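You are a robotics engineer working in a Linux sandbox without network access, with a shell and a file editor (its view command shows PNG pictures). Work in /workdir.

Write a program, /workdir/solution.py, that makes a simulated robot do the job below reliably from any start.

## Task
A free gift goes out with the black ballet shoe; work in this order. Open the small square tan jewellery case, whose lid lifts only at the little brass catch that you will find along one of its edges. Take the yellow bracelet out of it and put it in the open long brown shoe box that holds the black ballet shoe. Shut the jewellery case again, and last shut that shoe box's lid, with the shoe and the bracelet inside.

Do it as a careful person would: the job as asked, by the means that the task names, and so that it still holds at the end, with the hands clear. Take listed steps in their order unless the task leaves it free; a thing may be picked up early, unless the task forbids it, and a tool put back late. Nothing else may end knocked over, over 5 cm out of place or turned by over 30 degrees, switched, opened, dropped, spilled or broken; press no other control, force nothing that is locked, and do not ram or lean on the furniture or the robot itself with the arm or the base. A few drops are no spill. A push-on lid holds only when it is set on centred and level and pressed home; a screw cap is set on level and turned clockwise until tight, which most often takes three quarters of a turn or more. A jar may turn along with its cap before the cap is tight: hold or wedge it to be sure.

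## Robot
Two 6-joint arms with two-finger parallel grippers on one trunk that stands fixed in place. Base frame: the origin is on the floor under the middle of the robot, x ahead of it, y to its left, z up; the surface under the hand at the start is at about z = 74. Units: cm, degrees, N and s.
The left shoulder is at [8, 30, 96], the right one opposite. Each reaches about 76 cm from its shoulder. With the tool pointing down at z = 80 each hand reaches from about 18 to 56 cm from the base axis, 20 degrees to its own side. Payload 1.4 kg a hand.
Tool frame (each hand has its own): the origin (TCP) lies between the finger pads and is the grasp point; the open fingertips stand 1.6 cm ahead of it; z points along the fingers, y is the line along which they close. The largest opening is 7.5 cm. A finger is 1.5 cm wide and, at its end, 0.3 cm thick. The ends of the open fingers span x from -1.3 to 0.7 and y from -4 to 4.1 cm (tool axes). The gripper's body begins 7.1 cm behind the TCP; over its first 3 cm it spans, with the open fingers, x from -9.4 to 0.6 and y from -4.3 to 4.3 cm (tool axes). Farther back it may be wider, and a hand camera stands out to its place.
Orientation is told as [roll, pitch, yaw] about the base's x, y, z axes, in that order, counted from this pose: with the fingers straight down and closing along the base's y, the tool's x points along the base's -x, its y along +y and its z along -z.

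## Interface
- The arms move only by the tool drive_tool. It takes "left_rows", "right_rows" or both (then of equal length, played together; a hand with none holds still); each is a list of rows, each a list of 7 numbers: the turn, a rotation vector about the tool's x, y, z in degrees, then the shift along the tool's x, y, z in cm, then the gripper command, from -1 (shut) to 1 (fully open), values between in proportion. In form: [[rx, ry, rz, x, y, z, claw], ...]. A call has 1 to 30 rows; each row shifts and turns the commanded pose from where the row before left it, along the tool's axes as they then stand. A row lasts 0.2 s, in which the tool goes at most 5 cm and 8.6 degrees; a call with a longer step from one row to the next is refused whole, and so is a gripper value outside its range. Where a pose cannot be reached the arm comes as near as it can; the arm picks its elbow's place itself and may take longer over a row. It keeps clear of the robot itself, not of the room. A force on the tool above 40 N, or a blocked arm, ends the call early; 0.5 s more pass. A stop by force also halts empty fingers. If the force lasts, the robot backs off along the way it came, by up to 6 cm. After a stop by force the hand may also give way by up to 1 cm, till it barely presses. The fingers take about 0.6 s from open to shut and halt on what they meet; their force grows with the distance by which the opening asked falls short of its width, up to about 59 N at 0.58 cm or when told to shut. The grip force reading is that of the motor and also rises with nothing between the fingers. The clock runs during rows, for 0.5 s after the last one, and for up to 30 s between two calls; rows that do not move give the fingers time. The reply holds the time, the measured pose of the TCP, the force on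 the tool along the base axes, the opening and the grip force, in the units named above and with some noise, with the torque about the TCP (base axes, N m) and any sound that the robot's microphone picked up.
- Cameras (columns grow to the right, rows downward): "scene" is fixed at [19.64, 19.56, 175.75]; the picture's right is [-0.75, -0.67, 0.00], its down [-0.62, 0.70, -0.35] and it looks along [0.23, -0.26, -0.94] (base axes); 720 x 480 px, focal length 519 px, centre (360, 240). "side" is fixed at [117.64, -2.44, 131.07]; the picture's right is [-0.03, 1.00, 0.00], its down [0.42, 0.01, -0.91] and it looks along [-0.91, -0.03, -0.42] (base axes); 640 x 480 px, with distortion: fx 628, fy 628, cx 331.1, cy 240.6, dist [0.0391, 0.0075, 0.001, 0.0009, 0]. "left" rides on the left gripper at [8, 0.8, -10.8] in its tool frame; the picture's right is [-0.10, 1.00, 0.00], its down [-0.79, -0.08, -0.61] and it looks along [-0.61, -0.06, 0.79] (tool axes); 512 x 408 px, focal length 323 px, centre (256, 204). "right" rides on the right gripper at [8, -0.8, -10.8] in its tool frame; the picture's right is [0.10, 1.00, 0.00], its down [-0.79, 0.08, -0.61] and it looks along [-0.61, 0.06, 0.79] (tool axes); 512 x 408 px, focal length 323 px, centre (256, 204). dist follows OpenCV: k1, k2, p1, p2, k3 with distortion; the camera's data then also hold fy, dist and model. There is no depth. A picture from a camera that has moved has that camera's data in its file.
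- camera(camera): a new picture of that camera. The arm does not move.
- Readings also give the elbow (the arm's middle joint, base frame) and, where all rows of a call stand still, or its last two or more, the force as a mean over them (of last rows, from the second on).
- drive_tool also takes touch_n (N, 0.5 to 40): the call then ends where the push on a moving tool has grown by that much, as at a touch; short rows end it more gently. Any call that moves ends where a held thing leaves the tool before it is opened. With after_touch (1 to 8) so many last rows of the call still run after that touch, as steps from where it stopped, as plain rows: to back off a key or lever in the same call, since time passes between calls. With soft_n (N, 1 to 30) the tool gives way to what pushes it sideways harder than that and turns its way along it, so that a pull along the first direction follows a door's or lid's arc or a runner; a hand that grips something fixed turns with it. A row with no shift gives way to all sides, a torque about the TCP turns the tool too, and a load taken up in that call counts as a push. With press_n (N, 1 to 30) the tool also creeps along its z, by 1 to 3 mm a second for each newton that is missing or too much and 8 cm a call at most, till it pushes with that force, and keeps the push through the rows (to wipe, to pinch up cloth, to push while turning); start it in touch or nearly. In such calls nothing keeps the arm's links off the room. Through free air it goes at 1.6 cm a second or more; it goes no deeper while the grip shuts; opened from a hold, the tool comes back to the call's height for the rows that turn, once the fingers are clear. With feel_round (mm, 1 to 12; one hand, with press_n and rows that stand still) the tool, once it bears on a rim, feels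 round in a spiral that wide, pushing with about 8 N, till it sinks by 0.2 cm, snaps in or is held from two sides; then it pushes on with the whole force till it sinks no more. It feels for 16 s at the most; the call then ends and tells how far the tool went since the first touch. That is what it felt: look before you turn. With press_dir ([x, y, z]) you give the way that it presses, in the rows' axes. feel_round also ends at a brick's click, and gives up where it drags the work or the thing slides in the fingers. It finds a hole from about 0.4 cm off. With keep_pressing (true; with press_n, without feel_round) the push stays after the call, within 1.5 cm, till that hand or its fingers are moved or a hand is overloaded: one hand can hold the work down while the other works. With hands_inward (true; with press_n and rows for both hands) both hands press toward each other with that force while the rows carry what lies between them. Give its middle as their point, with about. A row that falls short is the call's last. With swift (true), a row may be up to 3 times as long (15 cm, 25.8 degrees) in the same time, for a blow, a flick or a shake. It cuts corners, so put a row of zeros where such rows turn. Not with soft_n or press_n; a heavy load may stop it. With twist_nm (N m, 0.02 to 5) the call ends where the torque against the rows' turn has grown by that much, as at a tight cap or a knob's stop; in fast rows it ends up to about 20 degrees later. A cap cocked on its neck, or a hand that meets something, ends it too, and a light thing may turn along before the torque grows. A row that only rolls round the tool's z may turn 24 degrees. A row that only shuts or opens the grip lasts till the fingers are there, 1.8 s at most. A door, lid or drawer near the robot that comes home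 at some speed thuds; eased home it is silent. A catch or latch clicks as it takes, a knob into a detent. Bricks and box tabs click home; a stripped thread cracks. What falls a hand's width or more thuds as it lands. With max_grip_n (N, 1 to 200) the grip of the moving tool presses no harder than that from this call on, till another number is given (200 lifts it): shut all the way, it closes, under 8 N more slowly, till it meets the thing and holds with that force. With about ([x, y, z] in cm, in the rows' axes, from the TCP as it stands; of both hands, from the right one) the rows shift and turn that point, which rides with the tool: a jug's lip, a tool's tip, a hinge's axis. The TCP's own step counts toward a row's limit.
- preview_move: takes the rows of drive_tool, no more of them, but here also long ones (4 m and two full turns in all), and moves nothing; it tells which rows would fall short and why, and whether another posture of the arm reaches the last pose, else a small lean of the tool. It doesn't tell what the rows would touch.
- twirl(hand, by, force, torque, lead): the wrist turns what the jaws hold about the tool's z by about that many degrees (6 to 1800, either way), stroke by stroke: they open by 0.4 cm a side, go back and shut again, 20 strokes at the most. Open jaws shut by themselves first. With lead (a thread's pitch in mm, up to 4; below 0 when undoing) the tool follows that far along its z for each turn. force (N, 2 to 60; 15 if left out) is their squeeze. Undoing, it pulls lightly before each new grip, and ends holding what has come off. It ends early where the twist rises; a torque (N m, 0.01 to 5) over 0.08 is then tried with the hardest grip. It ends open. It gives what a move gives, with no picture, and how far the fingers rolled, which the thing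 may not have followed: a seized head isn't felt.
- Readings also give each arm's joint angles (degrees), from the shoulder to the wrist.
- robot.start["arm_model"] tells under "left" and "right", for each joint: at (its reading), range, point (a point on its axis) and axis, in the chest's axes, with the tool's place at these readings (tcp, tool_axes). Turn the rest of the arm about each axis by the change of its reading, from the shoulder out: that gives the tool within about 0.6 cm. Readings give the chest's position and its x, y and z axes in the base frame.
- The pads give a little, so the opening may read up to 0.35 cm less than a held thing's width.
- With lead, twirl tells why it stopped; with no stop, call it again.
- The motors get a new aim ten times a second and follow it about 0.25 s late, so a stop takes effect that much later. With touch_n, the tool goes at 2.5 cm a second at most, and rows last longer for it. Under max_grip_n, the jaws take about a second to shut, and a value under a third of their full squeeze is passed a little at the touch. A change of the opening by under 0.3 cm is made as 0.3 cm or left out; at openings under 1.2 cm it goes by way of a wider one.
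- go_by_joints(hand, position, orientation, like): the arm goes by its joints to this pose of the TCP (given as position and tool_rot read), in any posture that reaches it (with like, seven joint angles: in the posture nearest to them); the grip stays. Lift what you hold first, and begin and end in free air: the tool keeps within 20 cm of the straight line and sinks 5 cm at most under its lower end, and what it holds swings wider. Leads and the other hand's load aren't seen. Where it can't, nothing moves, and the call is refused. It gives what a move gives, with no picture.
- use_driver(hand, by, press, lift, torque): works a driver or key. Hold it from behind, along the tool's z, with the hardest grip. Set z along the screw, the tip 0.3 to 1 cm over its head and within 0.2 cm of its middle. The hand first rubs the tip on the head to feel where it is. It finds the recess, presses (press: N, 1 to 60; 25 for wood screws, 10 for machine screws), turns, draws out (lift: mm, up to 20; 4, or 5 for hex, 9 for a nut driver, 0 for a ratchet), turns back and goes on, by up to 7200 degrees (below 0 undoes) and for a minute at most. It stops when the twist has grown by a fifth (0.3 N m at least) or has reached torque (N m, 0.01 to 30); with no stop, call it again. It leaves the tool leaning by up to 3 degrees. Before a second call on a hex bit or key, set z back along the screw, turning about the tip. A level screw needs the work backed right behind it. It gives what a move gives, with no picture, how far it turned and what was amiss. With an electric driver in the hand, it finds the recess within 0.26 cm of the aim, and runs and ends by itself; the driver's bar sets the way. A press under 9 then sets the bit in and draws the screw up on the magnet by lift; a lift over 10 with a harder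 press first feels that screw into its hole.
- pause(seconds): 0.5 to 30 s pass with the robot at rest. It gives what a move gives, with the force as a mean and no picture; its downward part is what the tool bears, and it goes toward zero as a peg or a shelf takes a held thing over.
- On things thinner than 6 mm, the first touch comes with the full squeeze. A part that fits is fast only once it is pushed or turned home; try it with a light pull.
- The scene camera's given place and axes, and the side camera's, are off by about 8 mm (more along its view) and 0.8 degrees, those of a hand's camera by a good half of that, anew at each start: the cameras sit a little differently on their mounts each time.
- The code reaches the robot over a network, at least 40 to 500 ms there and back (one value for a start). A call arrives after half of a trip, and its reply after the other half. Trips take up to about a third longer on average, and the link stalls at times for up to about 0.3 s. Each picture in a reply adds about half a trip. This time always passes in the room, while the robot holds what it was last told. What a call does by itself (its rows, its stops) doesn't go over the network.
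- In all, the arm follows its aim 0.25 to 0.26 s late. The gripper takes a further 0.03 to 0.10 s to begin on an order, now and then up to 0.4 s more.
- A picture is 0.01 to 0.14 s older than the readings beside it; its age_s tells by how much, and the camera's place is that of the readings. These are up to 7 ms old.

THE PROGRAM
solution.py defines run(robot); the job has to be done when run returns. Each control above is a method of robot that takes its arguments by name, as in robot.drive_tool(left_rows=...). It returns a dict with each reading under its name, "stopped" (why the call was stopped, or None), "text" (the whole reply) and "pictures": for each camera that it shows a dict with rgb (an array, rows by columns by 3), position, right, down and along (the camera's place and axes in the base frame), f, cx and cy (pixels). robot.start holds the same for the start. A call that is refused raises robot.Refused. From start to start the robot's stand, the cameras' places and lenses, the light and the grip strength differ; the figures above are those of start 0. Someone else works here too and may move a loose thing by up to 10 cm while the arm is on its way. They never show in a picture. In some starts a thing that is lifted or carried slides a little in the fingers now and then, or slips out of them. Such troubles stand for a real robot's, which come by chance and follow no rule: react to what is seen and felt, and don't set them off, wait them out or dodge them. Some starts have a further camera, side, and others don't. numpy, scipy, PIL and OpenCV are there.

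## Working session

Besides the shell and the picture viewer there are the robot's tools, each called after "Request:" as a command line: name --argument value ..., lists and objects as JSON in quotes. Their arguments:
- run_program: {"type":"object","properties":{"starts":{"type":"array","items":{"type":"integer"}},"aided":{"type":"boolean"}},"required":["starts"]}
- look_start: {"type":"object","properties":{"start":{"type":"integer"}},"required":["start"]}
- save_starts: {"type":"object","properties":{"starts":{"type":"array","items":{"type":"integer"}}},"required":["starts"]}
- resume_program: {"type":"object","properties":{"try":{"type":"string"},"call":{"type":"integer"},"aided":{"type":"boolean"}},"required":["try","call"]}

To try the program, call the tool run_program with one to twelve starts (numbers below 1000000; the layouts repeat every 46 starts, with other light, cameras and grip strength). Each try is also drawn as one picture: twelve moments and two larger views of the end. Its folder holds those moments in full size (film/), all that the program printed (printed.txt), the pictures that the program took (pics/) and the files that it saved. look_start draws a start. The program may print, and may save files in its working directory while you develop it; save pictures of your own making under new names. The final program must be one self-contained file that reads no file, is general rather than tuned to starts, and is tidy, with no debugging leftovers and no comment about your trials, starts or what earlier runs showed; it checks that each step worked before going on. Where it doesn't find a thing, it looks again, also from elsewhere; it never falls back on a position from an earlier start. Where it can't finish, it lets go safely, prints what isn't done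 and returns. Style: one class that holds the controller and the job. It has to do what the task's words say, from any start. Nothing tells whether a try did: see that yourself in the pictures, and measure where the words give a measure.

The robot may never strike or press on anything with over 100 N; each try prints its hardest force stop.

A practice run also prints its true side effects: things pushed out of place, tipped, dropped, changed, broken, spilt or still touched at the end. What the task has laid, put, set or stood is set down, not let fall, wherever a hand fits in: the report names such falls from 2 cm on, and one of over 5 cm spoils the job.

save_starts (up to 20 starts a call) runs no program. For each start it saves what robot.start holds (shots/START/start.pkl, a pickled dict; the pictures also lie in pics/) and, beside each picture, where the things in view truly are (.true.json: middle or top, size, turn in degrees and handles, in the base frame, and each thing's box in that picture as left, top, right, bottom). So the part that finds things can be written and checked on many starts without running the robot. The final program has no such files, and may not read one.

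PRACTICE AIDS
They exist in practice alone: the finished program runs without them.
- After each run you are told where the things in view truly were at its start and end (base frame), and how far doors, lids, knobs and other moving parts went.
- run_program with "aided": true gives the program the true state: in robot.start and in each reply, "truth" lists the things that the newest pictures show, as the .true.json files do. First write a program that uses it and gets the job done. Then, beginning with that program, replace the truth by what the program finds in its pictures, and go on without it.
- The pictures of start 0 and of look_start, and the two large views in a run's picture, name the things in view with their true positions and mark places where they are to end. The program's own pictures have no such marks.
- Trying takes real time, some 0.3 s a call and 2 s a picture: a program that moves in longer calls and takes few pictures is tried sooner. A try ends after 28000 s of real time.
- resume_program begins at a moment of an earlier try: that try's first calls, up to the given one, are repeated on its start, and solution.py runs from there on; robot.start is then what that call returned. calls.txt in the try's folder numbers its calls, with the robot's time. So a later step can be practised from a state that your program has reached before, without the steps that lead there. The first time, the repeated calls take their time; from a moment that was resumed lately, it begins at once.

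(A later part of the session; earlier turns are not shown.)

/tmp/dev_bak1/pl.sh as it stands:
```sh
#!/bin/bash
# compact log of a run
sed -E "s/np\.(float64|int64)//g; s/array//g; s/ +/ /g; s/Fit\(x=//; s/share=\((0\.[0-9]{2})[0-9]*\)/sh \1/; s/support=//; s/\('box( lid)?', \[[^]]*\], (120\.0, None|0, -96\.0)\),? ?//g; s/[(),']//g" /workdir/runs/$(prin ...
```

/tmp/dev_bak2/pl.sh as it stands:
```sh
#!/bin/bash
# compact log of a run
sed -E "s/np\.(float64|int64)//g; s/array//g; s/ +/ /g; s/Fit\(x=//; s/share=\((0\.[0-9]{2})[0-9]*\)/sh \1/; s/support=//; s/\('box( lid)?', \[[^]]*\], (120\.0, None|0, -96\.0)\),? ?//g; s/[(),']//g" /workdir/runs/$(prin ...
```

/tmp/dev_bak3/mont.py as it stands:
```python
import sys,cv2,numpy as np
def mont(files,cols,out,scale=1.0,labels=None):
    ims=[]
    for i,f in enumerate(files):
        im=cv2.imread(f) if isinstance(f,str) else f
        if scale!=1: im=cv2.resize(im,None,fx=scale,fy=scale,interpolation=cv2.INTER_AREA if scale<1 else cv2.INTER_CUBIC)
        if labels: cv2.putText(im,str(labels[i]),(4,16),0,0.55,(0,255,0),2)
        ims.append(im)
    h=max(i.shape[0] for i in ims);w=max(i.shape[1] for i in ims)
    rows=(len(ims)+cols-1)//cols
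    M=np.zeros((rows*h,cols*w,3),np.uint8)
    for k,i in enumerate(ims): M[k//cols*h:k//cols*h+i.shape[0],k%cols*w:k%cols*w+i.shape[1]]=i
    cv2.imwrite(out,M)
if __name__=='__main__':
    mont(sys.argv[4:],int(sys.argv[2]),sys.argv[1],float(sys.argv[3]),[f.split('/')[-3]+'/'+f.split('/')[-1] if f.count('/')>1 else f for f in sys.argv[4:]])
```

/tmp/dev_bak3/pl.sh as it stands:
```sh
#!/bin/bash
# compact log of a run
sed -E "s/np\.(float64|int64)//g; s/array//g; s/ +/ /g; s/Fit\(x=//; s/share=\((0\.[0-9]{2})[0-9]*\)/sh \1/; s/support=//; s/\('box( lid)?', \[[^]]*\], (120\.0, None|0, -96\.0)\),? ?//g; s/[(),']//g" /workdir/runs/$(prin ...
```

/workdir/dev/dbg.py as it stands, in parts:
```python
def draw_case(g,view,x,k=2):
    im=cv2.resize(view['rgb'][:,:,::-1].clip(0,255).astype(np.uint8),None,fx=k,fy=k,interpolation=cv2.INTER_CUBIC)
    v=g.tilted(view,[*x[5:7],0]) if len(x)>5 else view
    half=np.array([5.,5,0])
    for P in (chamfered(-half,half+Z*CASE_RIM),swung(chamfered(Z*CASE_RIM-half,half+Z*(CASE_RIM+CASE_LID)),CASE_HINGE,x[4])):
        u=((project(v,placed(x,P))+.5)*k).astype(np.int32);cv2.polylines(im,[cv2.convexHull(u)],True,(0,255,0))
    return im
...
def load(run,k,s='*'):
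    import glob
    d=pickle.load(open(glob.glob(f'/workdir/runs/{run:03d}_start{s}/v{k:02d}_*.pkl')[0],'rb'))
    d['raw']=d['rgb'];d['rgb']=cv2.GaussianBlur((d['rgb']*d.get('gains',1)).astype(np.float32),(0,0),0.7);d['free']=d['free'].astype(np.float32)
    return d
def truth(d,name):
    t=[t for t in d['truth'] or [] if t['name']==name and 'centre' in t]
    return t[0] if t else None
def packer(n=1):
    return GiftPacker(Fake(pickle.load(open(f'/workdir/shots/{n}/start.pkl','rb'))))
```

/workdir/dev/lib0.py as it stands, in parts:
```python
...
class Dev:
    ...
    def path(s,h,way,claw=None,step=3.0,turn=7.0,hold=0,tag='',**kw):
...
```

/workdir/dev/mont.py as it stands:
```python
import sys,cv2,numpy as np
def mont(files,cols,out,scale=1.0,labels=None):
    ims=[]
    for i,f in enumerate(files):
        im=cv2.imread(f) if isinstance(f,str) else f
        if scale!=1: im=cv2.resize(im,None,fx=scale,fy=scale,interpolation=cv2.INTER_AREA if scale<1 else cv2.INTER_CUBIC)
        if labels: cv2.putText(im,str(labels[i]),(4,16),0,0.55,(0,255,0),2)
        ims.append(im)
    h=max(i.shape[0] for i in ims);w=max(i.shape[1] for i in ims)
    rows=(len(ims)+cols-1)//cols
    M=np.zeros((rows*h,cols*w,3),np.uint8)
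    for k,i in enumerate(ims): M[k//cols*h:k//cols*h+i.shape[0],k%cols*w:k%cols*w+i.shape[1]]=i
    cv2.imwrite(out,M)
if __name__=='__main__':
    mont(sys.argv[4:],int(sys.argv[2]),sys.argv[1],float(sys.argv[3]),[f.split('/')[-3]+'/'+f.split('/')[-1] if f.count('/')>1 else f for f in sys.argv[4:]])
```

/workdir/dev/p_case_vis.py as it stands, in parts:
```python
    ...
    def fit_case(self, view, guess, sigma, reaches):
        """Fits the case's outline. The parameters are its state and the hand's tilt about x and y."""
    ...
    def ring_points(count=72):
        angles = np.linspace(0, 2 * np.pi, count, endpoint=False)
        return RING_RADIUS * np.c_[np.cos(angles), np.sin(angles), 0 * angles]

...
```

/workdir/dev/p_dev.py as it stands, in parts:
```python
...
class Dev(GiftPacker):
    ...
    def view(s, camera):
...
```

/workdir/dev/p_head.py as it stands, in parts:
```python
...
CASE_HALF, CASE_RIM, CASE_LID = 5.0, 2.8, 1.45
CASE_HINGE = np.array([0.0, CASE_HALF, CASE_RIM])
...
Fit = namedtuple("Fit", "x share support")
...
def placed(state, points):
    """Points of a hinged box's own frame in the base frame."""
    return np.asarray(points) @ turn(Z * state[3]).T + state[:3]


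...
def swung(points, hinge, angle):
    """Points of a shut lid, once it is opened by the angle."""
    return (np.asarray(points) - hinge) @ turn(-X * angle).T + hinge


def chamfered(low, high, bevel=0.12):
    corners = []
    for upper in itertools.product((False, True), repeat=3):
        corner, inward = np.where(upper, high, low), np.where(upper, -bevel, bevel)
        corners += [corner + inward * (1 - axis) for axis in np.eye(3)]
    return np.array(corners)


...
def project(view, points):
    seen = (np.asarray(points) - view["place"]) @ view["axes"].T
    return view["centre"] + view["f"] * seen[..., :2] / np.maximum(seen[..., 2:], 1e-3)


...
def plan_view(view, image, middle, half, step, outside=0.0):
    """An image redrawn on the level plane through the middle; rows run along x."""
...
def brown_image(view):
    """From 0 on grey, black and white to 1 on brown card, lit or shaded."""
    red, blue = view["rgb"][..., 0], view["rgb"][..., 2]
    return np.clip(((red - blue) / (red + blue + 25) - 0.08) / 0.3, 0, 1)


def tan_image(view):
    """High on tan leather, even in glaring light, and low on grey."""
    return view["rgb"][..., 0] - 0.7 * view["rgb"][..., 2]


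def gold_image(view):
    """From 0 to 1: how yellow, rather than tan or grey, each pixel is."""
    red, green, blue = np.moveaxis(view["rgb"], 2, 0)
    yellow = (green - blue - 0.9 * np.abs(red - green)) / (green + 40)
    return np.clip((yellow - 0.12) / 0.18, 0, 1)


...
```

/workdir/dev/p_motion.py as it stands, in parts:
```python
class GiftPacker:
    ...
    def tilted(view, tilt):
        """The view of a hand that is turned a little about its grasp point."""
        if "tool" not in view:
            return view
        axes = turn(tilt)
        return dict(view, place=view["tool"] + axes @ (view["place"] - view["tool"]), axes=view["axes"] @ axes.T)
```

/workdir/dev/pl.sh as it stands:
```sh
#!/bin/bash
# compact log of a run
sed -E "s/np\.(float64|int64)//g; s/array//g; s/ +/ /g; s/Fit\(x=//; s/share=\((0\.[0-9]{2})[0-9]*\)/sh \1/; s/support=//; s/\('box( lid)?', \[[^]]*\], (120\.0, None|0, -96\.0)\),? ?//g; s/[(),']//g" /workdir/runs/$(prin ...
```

```bash
cd /workdir; dev/pl.sh 16 100 | sed -n 62,100p | cut -c1-170; cat dev/vv.py; cat dev/dbg.py; sed -n 1,60p dev/t6.py
```

```text
 -> choose 10 0 0
 #27 t49.3 r [ 51.8 -30.9 91.4] err [-0.2 -0.1 -0.2] 0.5 F [-5. -1. -0.] w 7.47 0.0 
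 -> calibrate [ 0.14 0.42 0.3  -0.15 -0.75 0.19] sh 0.87 96.5
 VIEW 8 #28 right []
 -> fit_case [ 53.67 -24.81 72.41 -1.11 0.11 0.55 1.16] sh 0.88 91.0
 -> fit_case [ 53.67 -24.84 72.3  -1.15 1.  0.34 1.18] sh 0.90 92.5
 -> fit_case [ 53.45 -25.55 73.75 -1.02 59.18 -0.5  1.93] sh 0.79 136.75
 -> fit_case [ 53.45 -25.58 73.73 -1.01 59.27 -0.61 1.93] sh 0.80 138.0
 -> fit_case [ 53.9  -25.77 73.86 -0.75 99.63 -1.17 0.26] sh 0.50 80.0
 -> track_case True
== push_case_open
 -> choose 0 10
 #29 t52.5 r [ 51.9 -30.9 91.4] err [ 0.1 0.1 -0. ] 0.2 F [-3. -1. -0.] w 0.0 41.8 
 #30 t55.4 r [ 52.9 -31.5 86.9] err [-0.3 0. -0. ] 0.5 F [ 4. -1. -1.] w 0.0 41.6 
 #31 t56.5 r [ 53.3 -28.5 83. ] err [ 0. -0. -0.2] 0.3 F [ 6. -4. 0.] w 0.0 41.3 
 #32 t60.5 r [ 53.3 -20.1 85.1] err [-0.1 -0.1 -0.1] 0.2 F [ 4. -2. -1.] w 0.0 41.8 
 #33 t61.7 r [ 53.5 -25.1 88.9] err [0.2 0.1 0.7] 1.1 F [-9. 4. -0.] w 0.0 41.7 
== check_case
 -> choose 10 0 0
 #34 t64.6 r [ 51.4 -31.1 92. ] err [-0. -0. -0.6] 0.9 F [ 7. -0. 1.] w 7.51 0.0 
 -> calibrate [ 0.15 0.41 0.28 -0.19 -0.73 0.18] sh 0.83 90.25
 VIEW 9 #35 right []
 -> fit_case [ 53.72 -25.15 73.01 -0.8  -2.97 0.51 -1.12] sh 0.92 118.5
 -> fit_case [ 53.74 -25.18 72.92 -0.82 -2.2  0.34 -1.21] sh 0.92 117.5
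 -> fit_case [ 53.86 -25.41 73.41 -0.7  20.96 0.15 -0.95] sh 0.69 69.5
 -> fit_case [ 53.38 -25.36 73.84 -1.17 95.89 0.74 0.24] sh 0.81 157.25
 -> fit_case [ 53.38 -25.38 73.83 -1.17 95.96 0.69 0.23] sh 0.81 157.25
 -> track_case True
== move_bracelet
== open_case
== check_case
 -> choose 10 0 0
 #36 t66.1 r [ 51.4 -30.9 92.6] err [-0. 0. -0.1] 0.3 F [ 3. -0. -0.] w 7.51 0.1 
 -> calibrate [ 0.15 0.39 0.3  -0.23 -0.78 0.14] sh 0.79 85.25
 VIEW 10 #37 right []
 -> fit_case [ 53.57 -25.09 73.3  -0.87 -5.28 0.49 -0.74] sh 0.96 123.75
 -> fit_case [ 53.66 -25.12 73.15 -0.84 -3.89 0.26 -1.06] sh 0.96 124.75
 -> fit_case [ 53.92 -25.18 73.56 -0.62 24.12 0.46 -1.45] sh 0.70 71.5
 -> fit_case [ 53.34 -25.3  73.88 -1.26 95.68 0.43 0.13] sh 0.78 148.25
# usage: vv.py run[:start] out cols scale k...   montage of saved views
import sys,glob,pickle,cv2,numpy as np
from mont import mont
r,_,s=sys.argv[1].partition(':')
run=glob.glob(f'/workdir/runs/{int(r):03d}_start{s or "*"}')[0]
ks=sys.argv[5:]
fs=[glob.glob(f'{run}/v{int(k):02d}_*.pkl')[0] for k in ks] if ks else sorted(glob.glob(f'{run}/v*.pkl'))
ims=[np.ascontiguousarray(pickle.load(open(f,'rb'))['rgb'][:,:,::-1]) for f in fs]
mont(ims,int(sys.argv[3]),sys.argv[2],float(sys.argv[4]),[f.split('/')[-1][:-4] for f in fs])
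def draw_case(g,view,x,k=2):
    im=cv2.resize(view['rgb'][:,:,::-1].clip(0,255).astype(np.uint8),None,fx=k,fy=k,interpolation=cv2.INTER_CUBIC)
    v=g.tilted(view,[*x[5:7],0]) if len(x)>5 else view
    half=np.array([5.,5,0])
    for P in (chamfered(-half,half+Z*CASE_RIM),swung(chamfered(Z*CASE_RIM-half,half+Z*(CASE_RIM+CASE_LID)),CASE_HINGE,x[4])):
        u=((project(v,placed(x,P))+.5)*k).astype(np.int32);cv2.polylines(im,[cv2.convexHull(u)],True,(0,255,0))
    return im
def draw_pts(view,P,k=1,im=None,col=(0,0,255)):
    if im is None: im=cv2.resize(view['rgb'][:,:,::-1].clip(0,255).astype(np.uint8),None,fx=k,fy=k)
    for u in (project(view,P)+.5)*k:
        if abs(u).max()<5000: cv2.circle(im,tuple(u.astype(int)),1,col,-1)
    return im
def draw_box(g,view,x,k=1):
    im=cv2.resize(view['rgb'][:,:,::-1].clip(0,255).astype(np.uint8),None,fx=k,fy=k,interpolation=cv2.INTER_CUBIC)
    v=g.tilted(view,[*x[5:7],0]) if len(x)>5 else view
    for P,N in g.box_outline(v,x[:5]):
        for u,n in zip(P,N):
            if abs(u).max()<3000: cv2.line(im,tuple(((u+.5)*k).astype(int)),tuple(((u+.5+3*n)*k).astype(int)),(0,255,0))
    return im
def load(run,k,s='*'):
    import glob
    d=pickle.load(open(glob.glob(f'/workdir/runs/{run:03d}_start{s}/v{k:02d}_*.pkl')[0],'rb'))
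    d['raw']=d['rgb'];d['rgb']=cv2.GaussianBlur((d['rgb']*d.get('gains',1)).astype(np.float32),(0,0),0.7);d['free']=d['free'].astype(np.float32)
    return d
def truth(d,name):
    t=[t for t in d['truth'] or [] if t['name']==name and 'centre' in t]
    return t[0] if t else None
def packer(n=1):
    return GiftPacker(Fake(pickle.load(open(f'/workdir/shots/{n}/start.pkl','rb'))))
import pickle,json,time
src=''.join(open(f'dev/{n}.py').read() for n in('p_head','p_motion','p_case_vis','p_box_vis','p_job'));exec(src)
np.set_printoptions(precision=2,suppress=True,linewidth=200)
class Fake:
    def __init__(s,st): s.start=st;s.pics=dict(st['pictures'])
    def camera(s,camera): return {'pictures':s.pics}
if __name__=='__main__':
  errs=[]
  for n in range(46):
    st=pickle.load(open(f'shots/{n}/start.pkl','rb'));g=GiftPacker(Fake(st))
    tr=[t for t in json.load(open(f'shots/{n}/pics/000_scene.true.json'))['things'] if t['name']=='jewelry case'][0]['centre']
    t=time.time();ok=[g.calibrate(h) for h in('right','left')]
    v=g.view('scene');f=g.search_shut_case(v,np.array([50,-10,74.]),45)
    if f is None: print(n,'none');continue
    y=g.catch_side(v,f[:5]);errs.append(f[:4]-[*tr[:2],74,0])
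    if not all(ok) or y is None or abs(y)>5: print(n,ok,errs[-1],y,round(time.time()-t,1))
  print(np.std(errs,0),np.abs(errs).max(0))
```

```bash
cd /workdir; cat > dev/hdr.py <<'E'
exec(open('/workdir/dev/t6.py').read().split("if __name__")[0]);exec(open('/workdir/dev/dbg.py').read())
import sys,glob;sys.path.insert(0,'/workdir/dev')
from mont import mont
E
cat > dev/t33.py <<'E'
exec(open('/workdir/dev/hdr.py').read())
g=packer(0)
d=load(16,7,100)
ims=[draw_case(g,d,np.array([53.95,-25.27,72.79,-1.1,-0.94,1.56,0.2]),1),draw_case(g,d,np.array([53.33,-24.35,73.76,-1.07,49.46,-0.36,2.4]),1)]
t=np.clip(tan_image(d)*2,0,255).astype(np.uint8);ims.append(cv2.cvtColor(t,cv2.COLOR_GRAY2BGR))
d=load(16,8,100)
ims+=[draw_case(g,d,np.array([53.45,-25.58,73.73,-1.01,59.27,-0.61,1.93]),1)]
mont(ims,2,'dev/m1.png',1.0,list('abcd'))
E
python3 dev/t33.py
```

```text
(no output)
```

View /workdir/dev/m1.png

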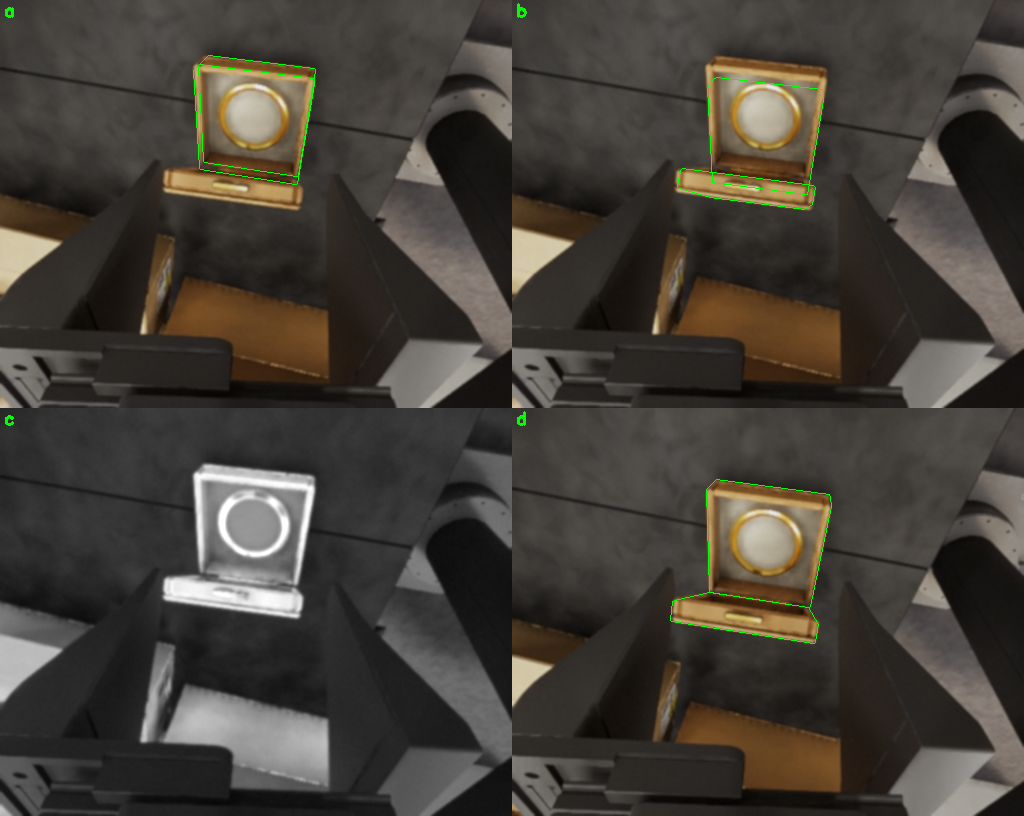

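```bash
cd /workdir; cat > dev/t34.py <<'E'
exec(open('/workdir/dev/hdr.py').read())
from multiprocessing import Pool
g=packer(0)
def one(f):
    d=pickle.load(open(f,'rb'))
    if not d.get('step') or d['step'][-1]!='check_case' or d['camera']!='right' or d['case'] is None: return None
    d['rgb']=cv2.GaussianBlur((d['rgb']*d['gains']).astype(np.float32),(0,0),0.7);d['free']=d['free'].astype(np.float32)
    t=truth(d,'jewelry case lid');t=None if t is None else t['now']
    sig=[1,1,0.7,3,15,1.5,1.5]
    fits={l:g.fit_case(d,[*d['case'][:4],l],sig,(20,12,6,3,3)) for l in (0,12,25,37,50,62,75,87,95,100)}
    return f,t,fits
if __name__=='__main__':
    fs=sorted(glob.glob('/workdir/runs/01[4-6]_start*/v*_right.pkl'))
    r=[x for x in Pool(6).map(one,fs) if x]
    pickle.dump([(f,t,{l:tuple(v) for l,v in fits.items()}) for f,t,fits in r],open('/tmp/lidfits.pkl','wb'))
    print(len(r))
E
nproc; time python3 dev/t34.py
cat > dev/t35.py <<'E'
exec(open('/workdir/dev/hdr.py').read())
r=pickle.load(open('/tmp/lidfits.pkl','rb'))
for f,t,fits in r:
    F=[Fit(*v) for v in fits.values()]
    b=max(F,key=lambda f:f.support*(f.x[4]>-5))
    o=max([x for x in F if abs(x.x[4]-b.x[4])>12] or [Fit(np.zeros(7),0,0)],key=lambda f:f.support*(f.x[4]>-5))
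    if o.support>0.72*b.support or (t is not None and abs(t-b.x[4])>4) or b.share<0.7: print(f[14:],t,b.x[4].round(1),round(b.share,2),b.support,'|',o.x[4].round(1),round(o.share,2),o.support)
E
python3 dev/t35.py
```

```text
2
115
014_start18/v24_right.pkl 91.8 92.2 0.82 149.25 | -2.5 0.95 121.25
014_start19/v09_right.pkl 91.6 92.9 0.81 150.75 | -2.5 0.95 119.25
014_start19/v24_right.pkl 91.7 92.7 0.8 149.25 | -3.0 0.95 121.5
014_start8/v07_right.pkl 49.0 51.3 0.98 120.25 | -0.6 0.9 109.75
014_start8/v09_right.pkl 89.6 90.9 0.78 146.0 | -3.5 0.96 122.75
014_start8/v24_right.pkl 89.6 90.6 0.81 157.5 | -4.5 0.95 123.25
015_start20/v07_right.pkl 52.1 54.2 0.92 111.5 | -0.7 0.76 89.5
015_start20/v08_right.pkl 90.6 92.2 0.78 140.5 | -1.3 0.95 115.5
015_start20/v09_right.pkl 90.6 91.9 0.79 143.0 | -2.7 0.94 113.25
015_start20/v15_right.pkl 90.6 91.5 0.83 148.75 | -2.2 0.94 120.0
015_start20/v30_right.pkl 90.7 91.2 0.8 145.25 | -4.5 0.93 112.0
015_start22/v07_right.pkl 47.0 48.8 0.95 117.5 | 87.7 0.6 99.5
015_start22/v08_right.pkl 94.3 95.7 0.8 151.25 | -1.9 0.94 116.0
015_start22/v09_right.pkl 94.3 95.2 0.83 158.5 | -2.6 0.95 120.5
015_start22/v19_right.pkl 94.3 95.1 0.82 155.75 | -2.8 0.91 114.25
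015_start22/v33_right.pkl 94.3 94.9 0.82 158.0 | -3.0 0.95 121.5
015_start22/v61_right.pkl 94.3 95.2 0.82 158.0 | -4.5 0.92 116.5
015_start22/v75_right.pkl 94.3 95.3 0.83 159.25 | -3.1 0.95 120.25
015_start23/v09_right.pkl 91.5 92.9 0.82 151.25 | -2.2 0.95 120.5
015_start23/v34_right.pkl None 92.5 0.82 154.0 | -3.7 0.95 122.25
015_start23/v62_right.pkl None 92.4 0.84 159.75 | -3.3 0.95 123.5
016_start100/v09_right.pkl None 95.8 0.82 158.5 | -3.0 0.92 118.5
016_start100/v10_right.pkl None 95.6 0.79 148.25 | -4.6 0.97 125.0
016_start103/v07_right.pkl None 52.7 0.99 113.75 | 33.3 0.78 92.75
016_start103/v08_right.pkl None 94.2 0.79 142.0 | -1.7 0.94 118.25
016_start103/v24_right.pkl None 93.6 0.79 143.75 | -4.7 0.94 121.0
016_start104/v08_right.pkl None 96.9 0.81 152.5 | -3.7 0.95 120.25
016_start104/v09_right.pkl None 96.6 0.82 154.75 | -3.4 0.95 120.25
016_start108/v08_right.pkl None 96.3 0.77 140.0 | -0.3 0.95 106.5
016_start108/v09_right.pkl None 95.9 0.82 159.0 | -3.3 0.95 120.25
016_start108/v24_right.pkl None 94.8 0.86 167.75 | -2.2 0.96 123.75
real	0m48.619s
user	1m28.288s
sys	0m0.496s
```

```bash
cd /workdir/dev; python3 - <<'E'
exec(open('/workdir/dev/hdr.py').read().replace("open('/workdir/dev/t6.py').read()","(__import__('os').chdir('/workdir') or open('/workdir/dev/t6.py').read())"))
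ims=[]
for run,s,k in ((15,21,18),(15,21,26),(15,21,27),(15,22,26),(15,22,27),(15,23,30)):
    d=load(run,k,s);im=d['rgb'][:,:,::-1].clip(0,255).astype(np.uint8)
    ims.append(cv2.resize(im,(512,408)) if im.shape[1]!=512 else im)
    print(s,k,d['camera'],d['step'],truth(d,'bracelet'))
mont(ims,3,'dev/m1.png',0.9,list('abcdef'))
E
```

```text
21 18 right ['move_bracelet'] {'name': 'bracelet', 'centre': [49.3, -20.4, 74.9], 'size': [7.5, 7.5, 1.0], 'yaw': 100.0, 'tilt': 180, 'foot_top_z': [74.4, 75.4]}
21 26 scene ['move_bracelet', 'find_on_table'] {'name': 'bracelet', 'centre': [49.3, -20.4, 74.9], 'size': [7.5, 7.5, 1.0], 'yaw': 100.0, 'tilt': 180, 'foot_top_z': [74.4, 75.4]}
21 27 right ['move_bracelet', 'find_on_table'] {'name': 'bracelet', 'centre': [49.3, -20.4, 74.9], 'size': [7.5, 7.5, 1.0], 'yaw': 100.0, 'tilt': 180, 'foot_top_z': [74.4, 75.4]}
22 26 left ['move_bracelet'] {'name': 'bracelet', 'centre': [50.4, 11.0, 74.4], 'size': [7.5, 7.5, 1.0], 'yaw': -36.0, 'tilt': 0, 'foot_top_z': [73.9, 74.9]}
22 27 scene ['move_bracelet', 'find_on_table'] {'name': 'bracelet', 'centre': [50.4, 11.0, 74.4], 'size': [7.5, 7.5, 1.0], 'yaw': -36.0, 'tilt': 0, 'foot_top_z': [73.9, 74.9]}
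23 30 right ['move_bracelet', 'find_on_table'] None
```

View /workdir/dev/m1.png

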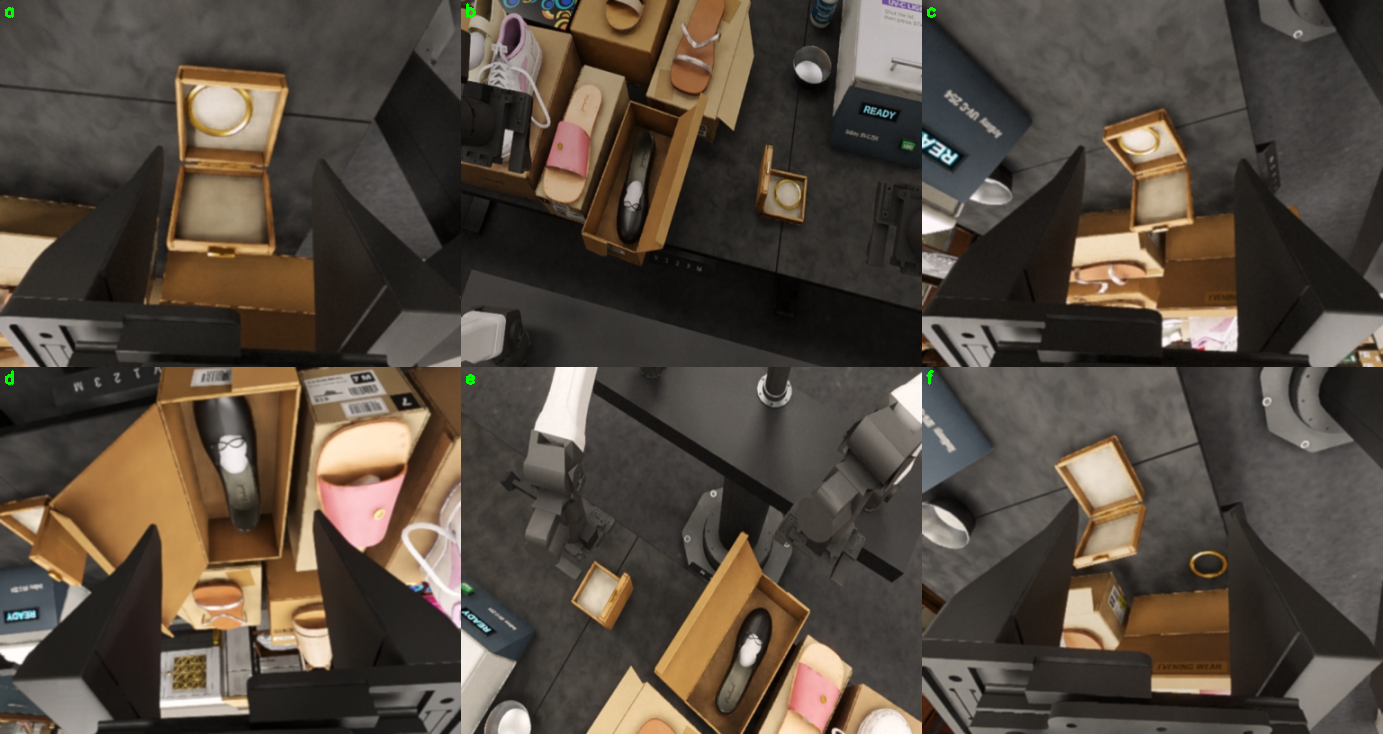

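```bash
cd /workdir; cat > dev/t36.py <<'E'
exec(open('/workdir/dev/hdr.py').read())
ims=[]
for run,s,k,c in ((15,21,18,(49.3,-20.4,74.8)),(15,21,27,(49.3,-20.4,74.8)),(15,23,30,(42,0,74.4)),(15,21,26,(49.3,-20.4,74.8)),(16,100,10,(53.3,-25,74.8))):
    d=load(run,k,s)
    rgb=np.dstack([plan_view(d,d['rgb'][...,i],np.array(c),9,0.075)[0] for i in (2,1,0)]).clip(0,255).astype(np.uint8)
    go=(plan_view(d,gold_image(d),np.array(c),9,0.075)[0]*255).astype(np.uint8)
    br=(plan_view(d,(d['rgb'][...,1]-d['rgb'][...,2])/120,np.array(c),9,0.075)[0].clip(0,1)*255).astype(np.uint8)
    ims.append(np.vstack([rgb,cv2.cvtColor(go,8),cv2.cvtColor(br,8)]));print(d['gains'])
cv2.imwrite('dev/m1.png',np.hstack(ims))
E
python3 dev/t36.py; dev/pl.sh 15 23 | grep -E "VIEW (2[5-9]|3[0-3])|search_ring" | cut -c1-60 | head -24
```

```text
[1.04 0.98 0.98]
[1.04 0.98 0.98]
[1.05 1.02 0.94]
[0.99 0.99 1.02]
[0.95 1.01 1.05]
 -> search_ring [ 53.23 -20.13 75.06]
 -> search_ring None
 VIEW 25 #86 left []
 VIEW 26 #88 left []
 VIEW 27 #89 left []
 VIEW 28 #90 scene []
 -> search_ring None
 VIEW 29 #95 scene []
 -> search_ring None
 VIEW 30 #97 right []
 -> search_ring None
 VIEW 31 #99 right []
 -> search_ring None
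 VIEW 32 #101 right []
 -> search_ring None
 VIEW 33 #103 right []
 -> search_ring None
 -> search_ring None
 -> search_ring None
 -> search_ring None
 -> search_ring None
 -> search_ring None
 -> search_ring None
 -> search_ring None
```

View /workdir/dev/m1.png

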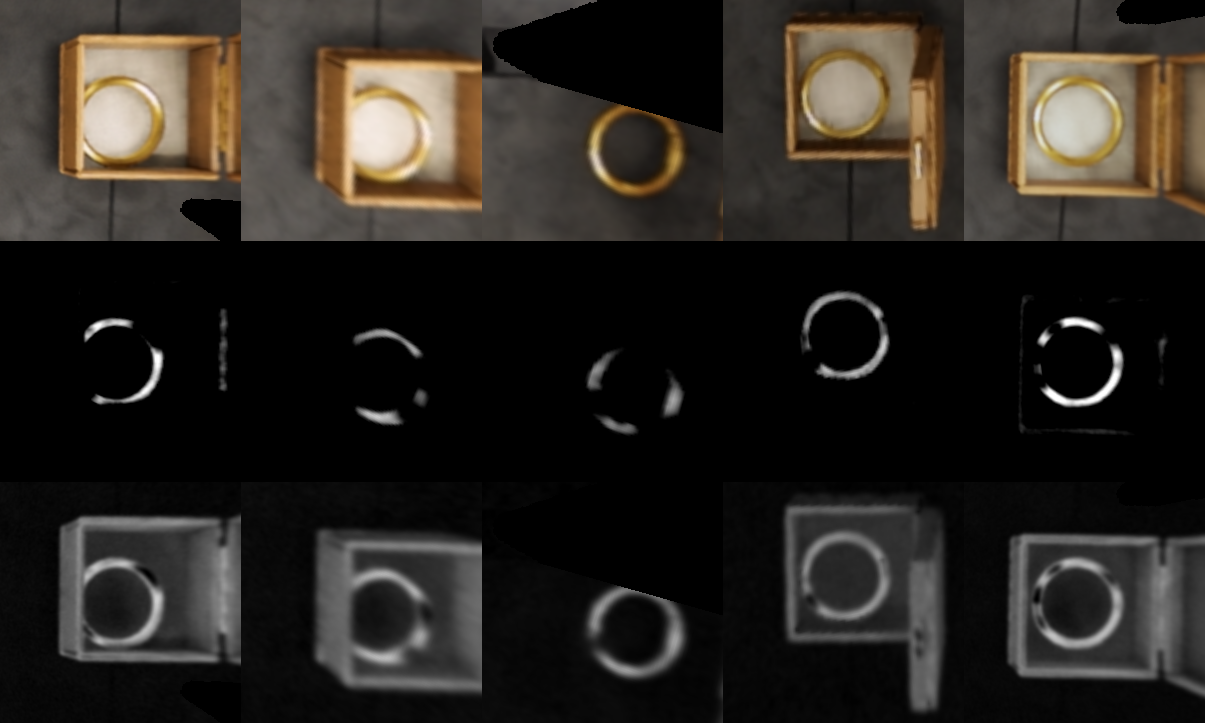

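```bash
cd /workdir; cat > dev/t37.py <<'E'
exec(open('/workdir/dev/hdr.py').read())
from multiprocessing import Pool
g=packer(0)
def score_map(view,middle,half,mix):
    step=0.15 if half<12 else 0.3
    im=mix*gold_image(view)+(view['rgb'][...,1]-view['rgb'][...,2])/100
    gold,points=plan_view(view,im,middle,half+5,step,np.nan)
    sc=0
    for p in g.ring_points(36)[:,:2]:
        a,b,c=(np.roll(gold,-np.round(p*k/step).astype(int),(0,1)) for k in (0.72,1,1.28))
        sc=sc+np.nan_to_num(np.clip((b-np.maximum(a,c))/0.15,0,1))/36
    sc[np.abs(points-middle).max(2)>half]=0
    return sc,points
def one(f):
    d=pickle.load(open(f,'rb'))
    if not d.get('step') or d['camera']=='left' or not d['truth']: return None
    if d['step'][-1] not in('find_on_table','move_bracelet','check_case'): return None
    d['rgb']=cv2.GaussianBlur((d['rgb']*d['gains']).astype(np.float32),(0,0),0.7);d['free']=d['free'].astype(np.float32)
    t=truth(d,'bracelet');l=truth(d,'jewelry case lid')
    if l is None or l['now']<80: return None
    out=[]
    for mix in(0,0.3):
        if d['step'][-1]=='find_on_table': sc,P=score_map(d,np.array([48,-10,74.5]),36,mix)
        else: sc,P=score_map(d,d['case'][:3]+Z*.8,4,mix)
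        near=np.linalg.norm((P-t['centre'])[...,:2],axis=2)<3 if t else np.zeros(sc.shape,bool)
        out+=[sc[near].max() if near.any() else -1, sc[~near].max()]
    return f,d['camera'],d['step'][-1],t and t['centre'],np.array(out)
if __name__=='__main__':
    fs=sorted(glob.glob('/workdir/runs/01[45]_start*/v*.pkl'))
    fs=[f for f in fs if int(f.split('/')[-1][1:3].strip('_'))<50]
    r=[x for x in Pool(2).map(one,fs) if x]
    for x in r: print(x[0][14:],*x[2:])
E
time python3 dev/t37.py | awk '{print}' | cut -c1-130 | sed 's/_start//; s/.pkl//; s/find_on_table/T/; s/move_bracelet/M/; s/check_case/C/' | awk 'NR%1==0' | head -120
```

```text
01413/v08_right C [47.6, -19.4, 74.9] [0.88 0.47 0.89 0.47]
01413/v09_right C [47.6, -19.4, 74.9] [0.89 0.45 0.89 0.45]
01413/v10_right M [47.6, -19.4, 74.9] [0.89 0.43 0.9  0.44]
01413/v24_right C [49.2, 12.5, 77.4] [-1.    0.44 -1.    0.44]
01418/v08_right C [53.2, -15.0, 74.9] [0.91 0.53 0.91 0.53]
01418/v09_right C [53.2, -15.0, 74.9] [0.98 0.4  0.99 0.41]
01418/v10_right M [53.2, -15.0, 74.9] [0.97 0.43 0.99 0.44]
01418/v24_right C [56.2, 17.4, 77.2] [-1.    0.44 -1.    0.45]
01419/v08_right C [52.9, -19.9, 74.9] [0.82 0.48 0.82 0.48]
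01419/v09_right C [52.9, -19.9, 74.9] [0.86 0.43 0.86 0.44]
01419/v10_right M [52.9, -19.9, 74.9] [0.86 0.43 0.86 0.43]
01419/v24_right C [55.7, 12.6, 77.3] [-1.    0.41 -1.    0.41]
0148/v08_right C [53.2, -24.5, 74.9] [0.82 0.48 0.83 0.48]
0148/v09_right C [53.2, -24.5, 74.9] [0.89 0.48 0.89 0.49]
0148/v10_right M [53.2, -24.5, 74.9] [0.88 0.46 0.88 0.46]
0148/v24_right C [52.9, 7.3, 77.2] [-1.    0.42 -1.    0.42]
01520/v08_right C [53.0, -24.1, 74.9] [0.77 0.46 0.77 0.47]
01520/v09_right C [53.0, -24.1, 74.9] [0.86 0.51 0.86 0.51]
01520/v10_right M [53.0, -24.1, 74.9] [0.85 0.42 0.86 0.42]
01520/v15_right C [52.2, -24.4, 74.9] [0.79 0.46 0.8  0.47]
01520/v16_right M [52.2, -24.4, 74.9] [0.8  0.44 0.83 0.45]
01520/v30_right C [55.1, 7.6, 77.3] [-1.    0.42 -1.    0.42]
01521/v08_right C [48.2, -19.6, 74.9] [0.87 0.41 0.89 0.44]
01521/v09_right C [48.2, -19.6, 74.9] [0.89 0.42 0.89 0.43]
01521/v10_right M [48.2, -19.6, 74.9] [0.9  0.38 0.92 0.4 ]
01521/v17_right C [49.3, -20.4, 74.9] [0.81 0.39 0.82 0.42]
01521/v18_right M [49.3, -20.4, 74.9] [0.82 0.4  0.82 0.4 ]
01521/v25_scene T [49.3, -20.4, 74.9] [0.92 0.42 0.94 0.43]
01521/v26_scene T [49.3, -20.4, 74.9] [0.91 0.43 0.93 0.43]
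01521/v27_right T [49.3, -20.4, 74.9] [0.68 0.4  0.68 0.43]
01521/v28_right T [49.3, -20.4, 74.9] [0.8  0.32 0.81 0.33]
01521/v29_right T [49.3, -20.4, 74.9] [0.6  0.38 0.6  0.41]
01521/v30_right T [49.3, -20.4, 74.9] [0.3  0.5  0.31 0.52]
01521/v31_right T [49.3, -20.4, 74.9] [0.9  0.45 0.9  0.46]
01521/v32_right T [49.3, -20.4, 74.9] [0.73 0.4  0.74 0.43]
01521/v33_right C [49.3, -20.4, 74.9] [0.79 0.45 0.82 0.45]
01521/v34_right M [49.3, -20.4, 74.9] [0.78 0.43 0.8  0.43]
01521/v41_scene T [49.3, -20.4, 74.9] [0.91 0.42 0.93 0.43]
01521/v42_scene T [49.3, -20.4, 74.9] [0.91 0.43 0.94 0.43]
01521/v43_right T [49.3, -20.4, 74.9] [0.64 0.42 0.64 0.42]
01521/v44_right T [49.3, -20.4, 74.9] [0.83 0.42 0.83 0.44]
01521/v45_right T [49.3, -20.4, 74.9] [0.59 0.39 0.59 0.4 ]
01521/v46_right T [49.3, -20.4, 74.9] [0.18 0.47 0.18 0.47]
01521/v47_right T [49.3, -20.4, 74.9] [0.92 0.43 0.92 0.44]
01521/v48_right T [49.3, -20.4, 74.9] [0.72 0.38 0.74 0.43]
01521/v49_right C [49.3, -20.4, 74.9] [0.82 0.4  0.88 0.42]
01522/v08_right C [53.3, -15.6, 74.9] [0.88 0.47 0.88 0.48]
01522/v09_right C [53.3, -15.6, 74.9] [0.95 0.41 0.95 0.41]
01522/v10_right M [53.3, -15.6, 74.9] [0.96 0.42 0.96 0.42]
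01522/v19_right C [50.4, 11.0, 74.4] [-1.    0.41 -1.    0.41]
01522/v20_right M [50.4, 11.0, 74.4] [-1.    0.41 -1.    0.41]
01522/v27_scene T [50.4, 11.0, 74.4] [0.05 0.39 0.08 0.39]
01522/v28_scene T [50.4, 11.0, 74.4] [0.04 0.4  0.08 0.4 ]
01522/v29_right T [50.4, 11.0, 74.4] [0.95 0.39 0.95 0.39]
01522/v30_right T [50.4, 11.0, 74.4] [0.93 0.33 0.94 0.33]
01522/v31_right T [50.4, 11.0, 74.4] [0.14 0.61 0.17 0.59]
01522/v32_right T None [-1.    0.3  -1.    0.33]
01522/v33_right C [50.4, 11.0, 74.4] [-1.    0.44 -1.    0.44]
01522/v34_right M [50.4, 11.0, 74.4] [-1.    0.43 -1.    0.43]
01522/v41_scene T [50.4, 11.0, 74.4] [0.05 0.39 0.08 0.39]
01522/v42_scene T [50.4, 11.0, 74.4] [0.05 0.39 0.09 0.39]
01522/v43_right T [50.4, 11.0, 74.4] [0.92 0.37 0.92 0.37]
01522/v44_right T [50.4, 11.0, 74.4] [0.95 0.32 0.96 0.32]
01522/v45_right T [50.4, 11.0, 74.4] [0.15 0.63 0.18 0.59]
01522/v46_right T None [-1.    0.36 -1.    0.36]
01522/v47_right C [50.4, 11.0, 74.4] [-1.    0.42 -1.    0.42]
01522/v48_right M [50.4, 11.0, 74.4] [-1.    0.41 -1.    0.41]
01523/v08_right C [53.0, -19.9, 74.9] [0.89 0.47 0.89 0.47]
01523/v09_right C [53.0, -19.9, 74.9] [0.94 0.43 0.94 0.43]
01523/v10_right M [53.0, -19.9, 74.9] [0.93 0.43 0.93 0.43]
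01524/v08_right C [52.9, -24.6, 74.9] [0.93 0.44 0.93 0.44]
01524/v09_right C [52.9, -24.6, 74.9] [0.93 0.45 0.93 0.45]
01524/v10_right M [52.9, -24.6, 74.9] [0.93 0.46 0.93 0.46]
01524/v20_right C [6.2, 19.5, 5.0] [-1.    0.44 -1.    0.44]
01524/v21_right M [6.2, 19.5, 5.0] [-1.    0.44 -1.    0.44]
01524/v28_scene T [6.2, 19.5, 5.0] [0.   0.37 0.   0.37]
01524/v29_scene T [6.2, 19.5, 5.0] [0.   0.37 0.   0.37]
01524/v30_right T [6.2, 19.5, 5.0] [0.   0.29 0.   0.29]
01524/v31_right T None [-1.    0.41 -1.    0.45]
01524/v32_right T [6.2, 19.5, 5.0] [0.   0.26 0.   0.29]
01524/v33_right T None [-1.    0.36 -1.    0.38]
01524/v34_right C [6.2, 19.5, 5.0] [-1.    0.41 -1.    0.41]
01524/v35_right M [6.2, 19.5, 5.0] [-1.    0.43 -1.    0.43]
01524/v42_scene T [6.2, 19.5, 5.0] [0.   0.38 0.   0.38]
01524/v43_scene T [6.2, 19.5, 5.0] [0.   0.39 0.   0.39]
01524/v44_right T [6.2, 19.5, 5.0] [0.   0.31 0.   0.31]
01524/v45_right T None [-1.    0.42 -1.    0.45]
01524/v46_right T [6.2, 19.5, 5.0] [0.   0.25 0.   0.25]
01524/v47_right T [6.2, 19.5, 5.0] [0.   0.38 0.   0.39]
01524/v48_right C [6.2, 19.5, 5.0] [-1.    0.43 -1.    0.43]
01524/v49_right M [6.2, 19.5, 5.0] [-1.    0.42 -1.    0.42]
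01525/v08_right C [47.9, -20.1, 74.9] [0.91 0.35 0.91 0.38]
01525/v09_right C [47.9, -20.1, 74.9] [0.94 0.37 0.95 0.39]
01525/v10_right M [47.9, -20.1, 74.9] [0.94 0.39 0.94 0.4 ]
01525/v21_right C [48.4, 11.7, 77.1] [-1.    0.41 -1.    0.41]
01525/v22_right M [48.4, 11.7, 77.1] [-1.    0.41 -1.    0.41]
01525/v25_right C [48.4, 11.7, 77.1] [-1.    0.41 -1.    0.41]
real	0m3.246s
user	0m3.331s
sys	0m0.350s
```

```bash
cd /workdir; cat > dev/t38.py <<'E'
exec(open('/workdir/dev/hdr.py').read())
g=packer(0)
r=pickle.load(open('/tmp/lidfits.pkl','rb'))
half=np.array([5.,5,0]);base=chamfered(-half,half+Z*CASE_RIM);lid=chamfered(Z*CASE_RIM-half,half+Z*(CASE_RIM+CASE_LID))
def hull(v,P):
    m=np.zeros_like(v['free']);cv2.fillConvexPoly(m,cv2.convexHull(project(v,P).round().astype(np.int32)),1);return m*v['free']>0
st=[];out=[]
for f,t,fits in r:
    d=pickle.load(open(f,'rb'));d['rgb']=cv2.GaussianBlur((d['rgb']*d['gains']).astype(np.float32),(0,0),0.7);d['free']=d['free'].astype(np.float32)
    F=[Fit(*v) for v in fits.values()];T=tan_image(d);B=brown_image(d)
    def cov(x):
        v=g.tilted(d,[*x[5:],0]);return hull(v,placed(x,base))|hull(v,placed(x,swung(lid,CASE_HINGE,x[4])))
    b=max(F,key=lambda f:f.support*(f.x[4]>-5));m=cov(b.x)
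    ring=(cv2.dilate(m.astype(np.uint8),np.ones((41,41)))>0)&~(cv2.dilate(m.astype(np.uint8),np.ones((9,9)))>0)&(d['free']>0)
    st.append([*np.percentile(T[m],[5,25]),*np.percentile(T[ring],[50,70])])
    G=[x._replace(support=x.support+np.clip(T[cov(x.x)]/15-2.5,-1,1).sum()/100) for x in F]
    b2=max(G,key=lambda f:f.support*(f.x[4]>-5))
    o=max([x for x in G if abs(x.x[4]-b2.x[4])>12] or [Fit(np.zeros(7),0,0)],key=lambda f:f.support*(f.x[4]>-5))
    out.append((b2.support-o.support,f[14:],t,b2.x[4].round(1),o.x[4].round(1)))
print(np.percentile(st,[0,5,50,95,100],axis=0))
for o in sorted(out)[:8]: print(o)
print(max(abs(o[2]-o[3]) for o in out if o[2] is not None))
E
python3 dev/t38.py
```

```text
[[ 31.66  64.27  21.01  22.96]
 [ 50.42  69.44  22.02  23.83]
 [ 62.45  82.69  26.7   30.02]
 [ 94.4  111.87  36.16  39.21]
 [109.89 128.35  40.45  44.6 ]]
(np.float64(21.758514404296875), '016_start103/v07_right.pkl', None, np.float64(52.7), np.float64(33.3))
(np.float64(35.564109802246094), '014_start8/v07_right.pkl', 49.0, np.float64(51.3), np.float64(-0.2))
(np.float64(35.84925842285156), '016_start100/v26_right.pkl', None, np.float64(0.2), np.float64(17.0))
(np.float64(41.865692138671875), '016_start103/v25_right.pkl', None, np.float64(1.8), np.float64(17.8))
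(np.float64(43.60444641113281), '015_start20/v07_right.pkl', 52.1, np.float64(54.2), np.float64(-0.7))
(np.float64(43.65809631347656), '016_start102/v25_right.pkl', None, np.float64(1.8), np.float64(16.1))
(np.float64(46.30522155761719), '016_start107/v25_right.pkl', None, np.float64(1.9), np.float64(18.1))
(np.float64(57.467559814453125), '015_start22/v07_right.pkl', 47.0, np.float64(48.8), np.float64(33.4))
2.3999999999999986
```

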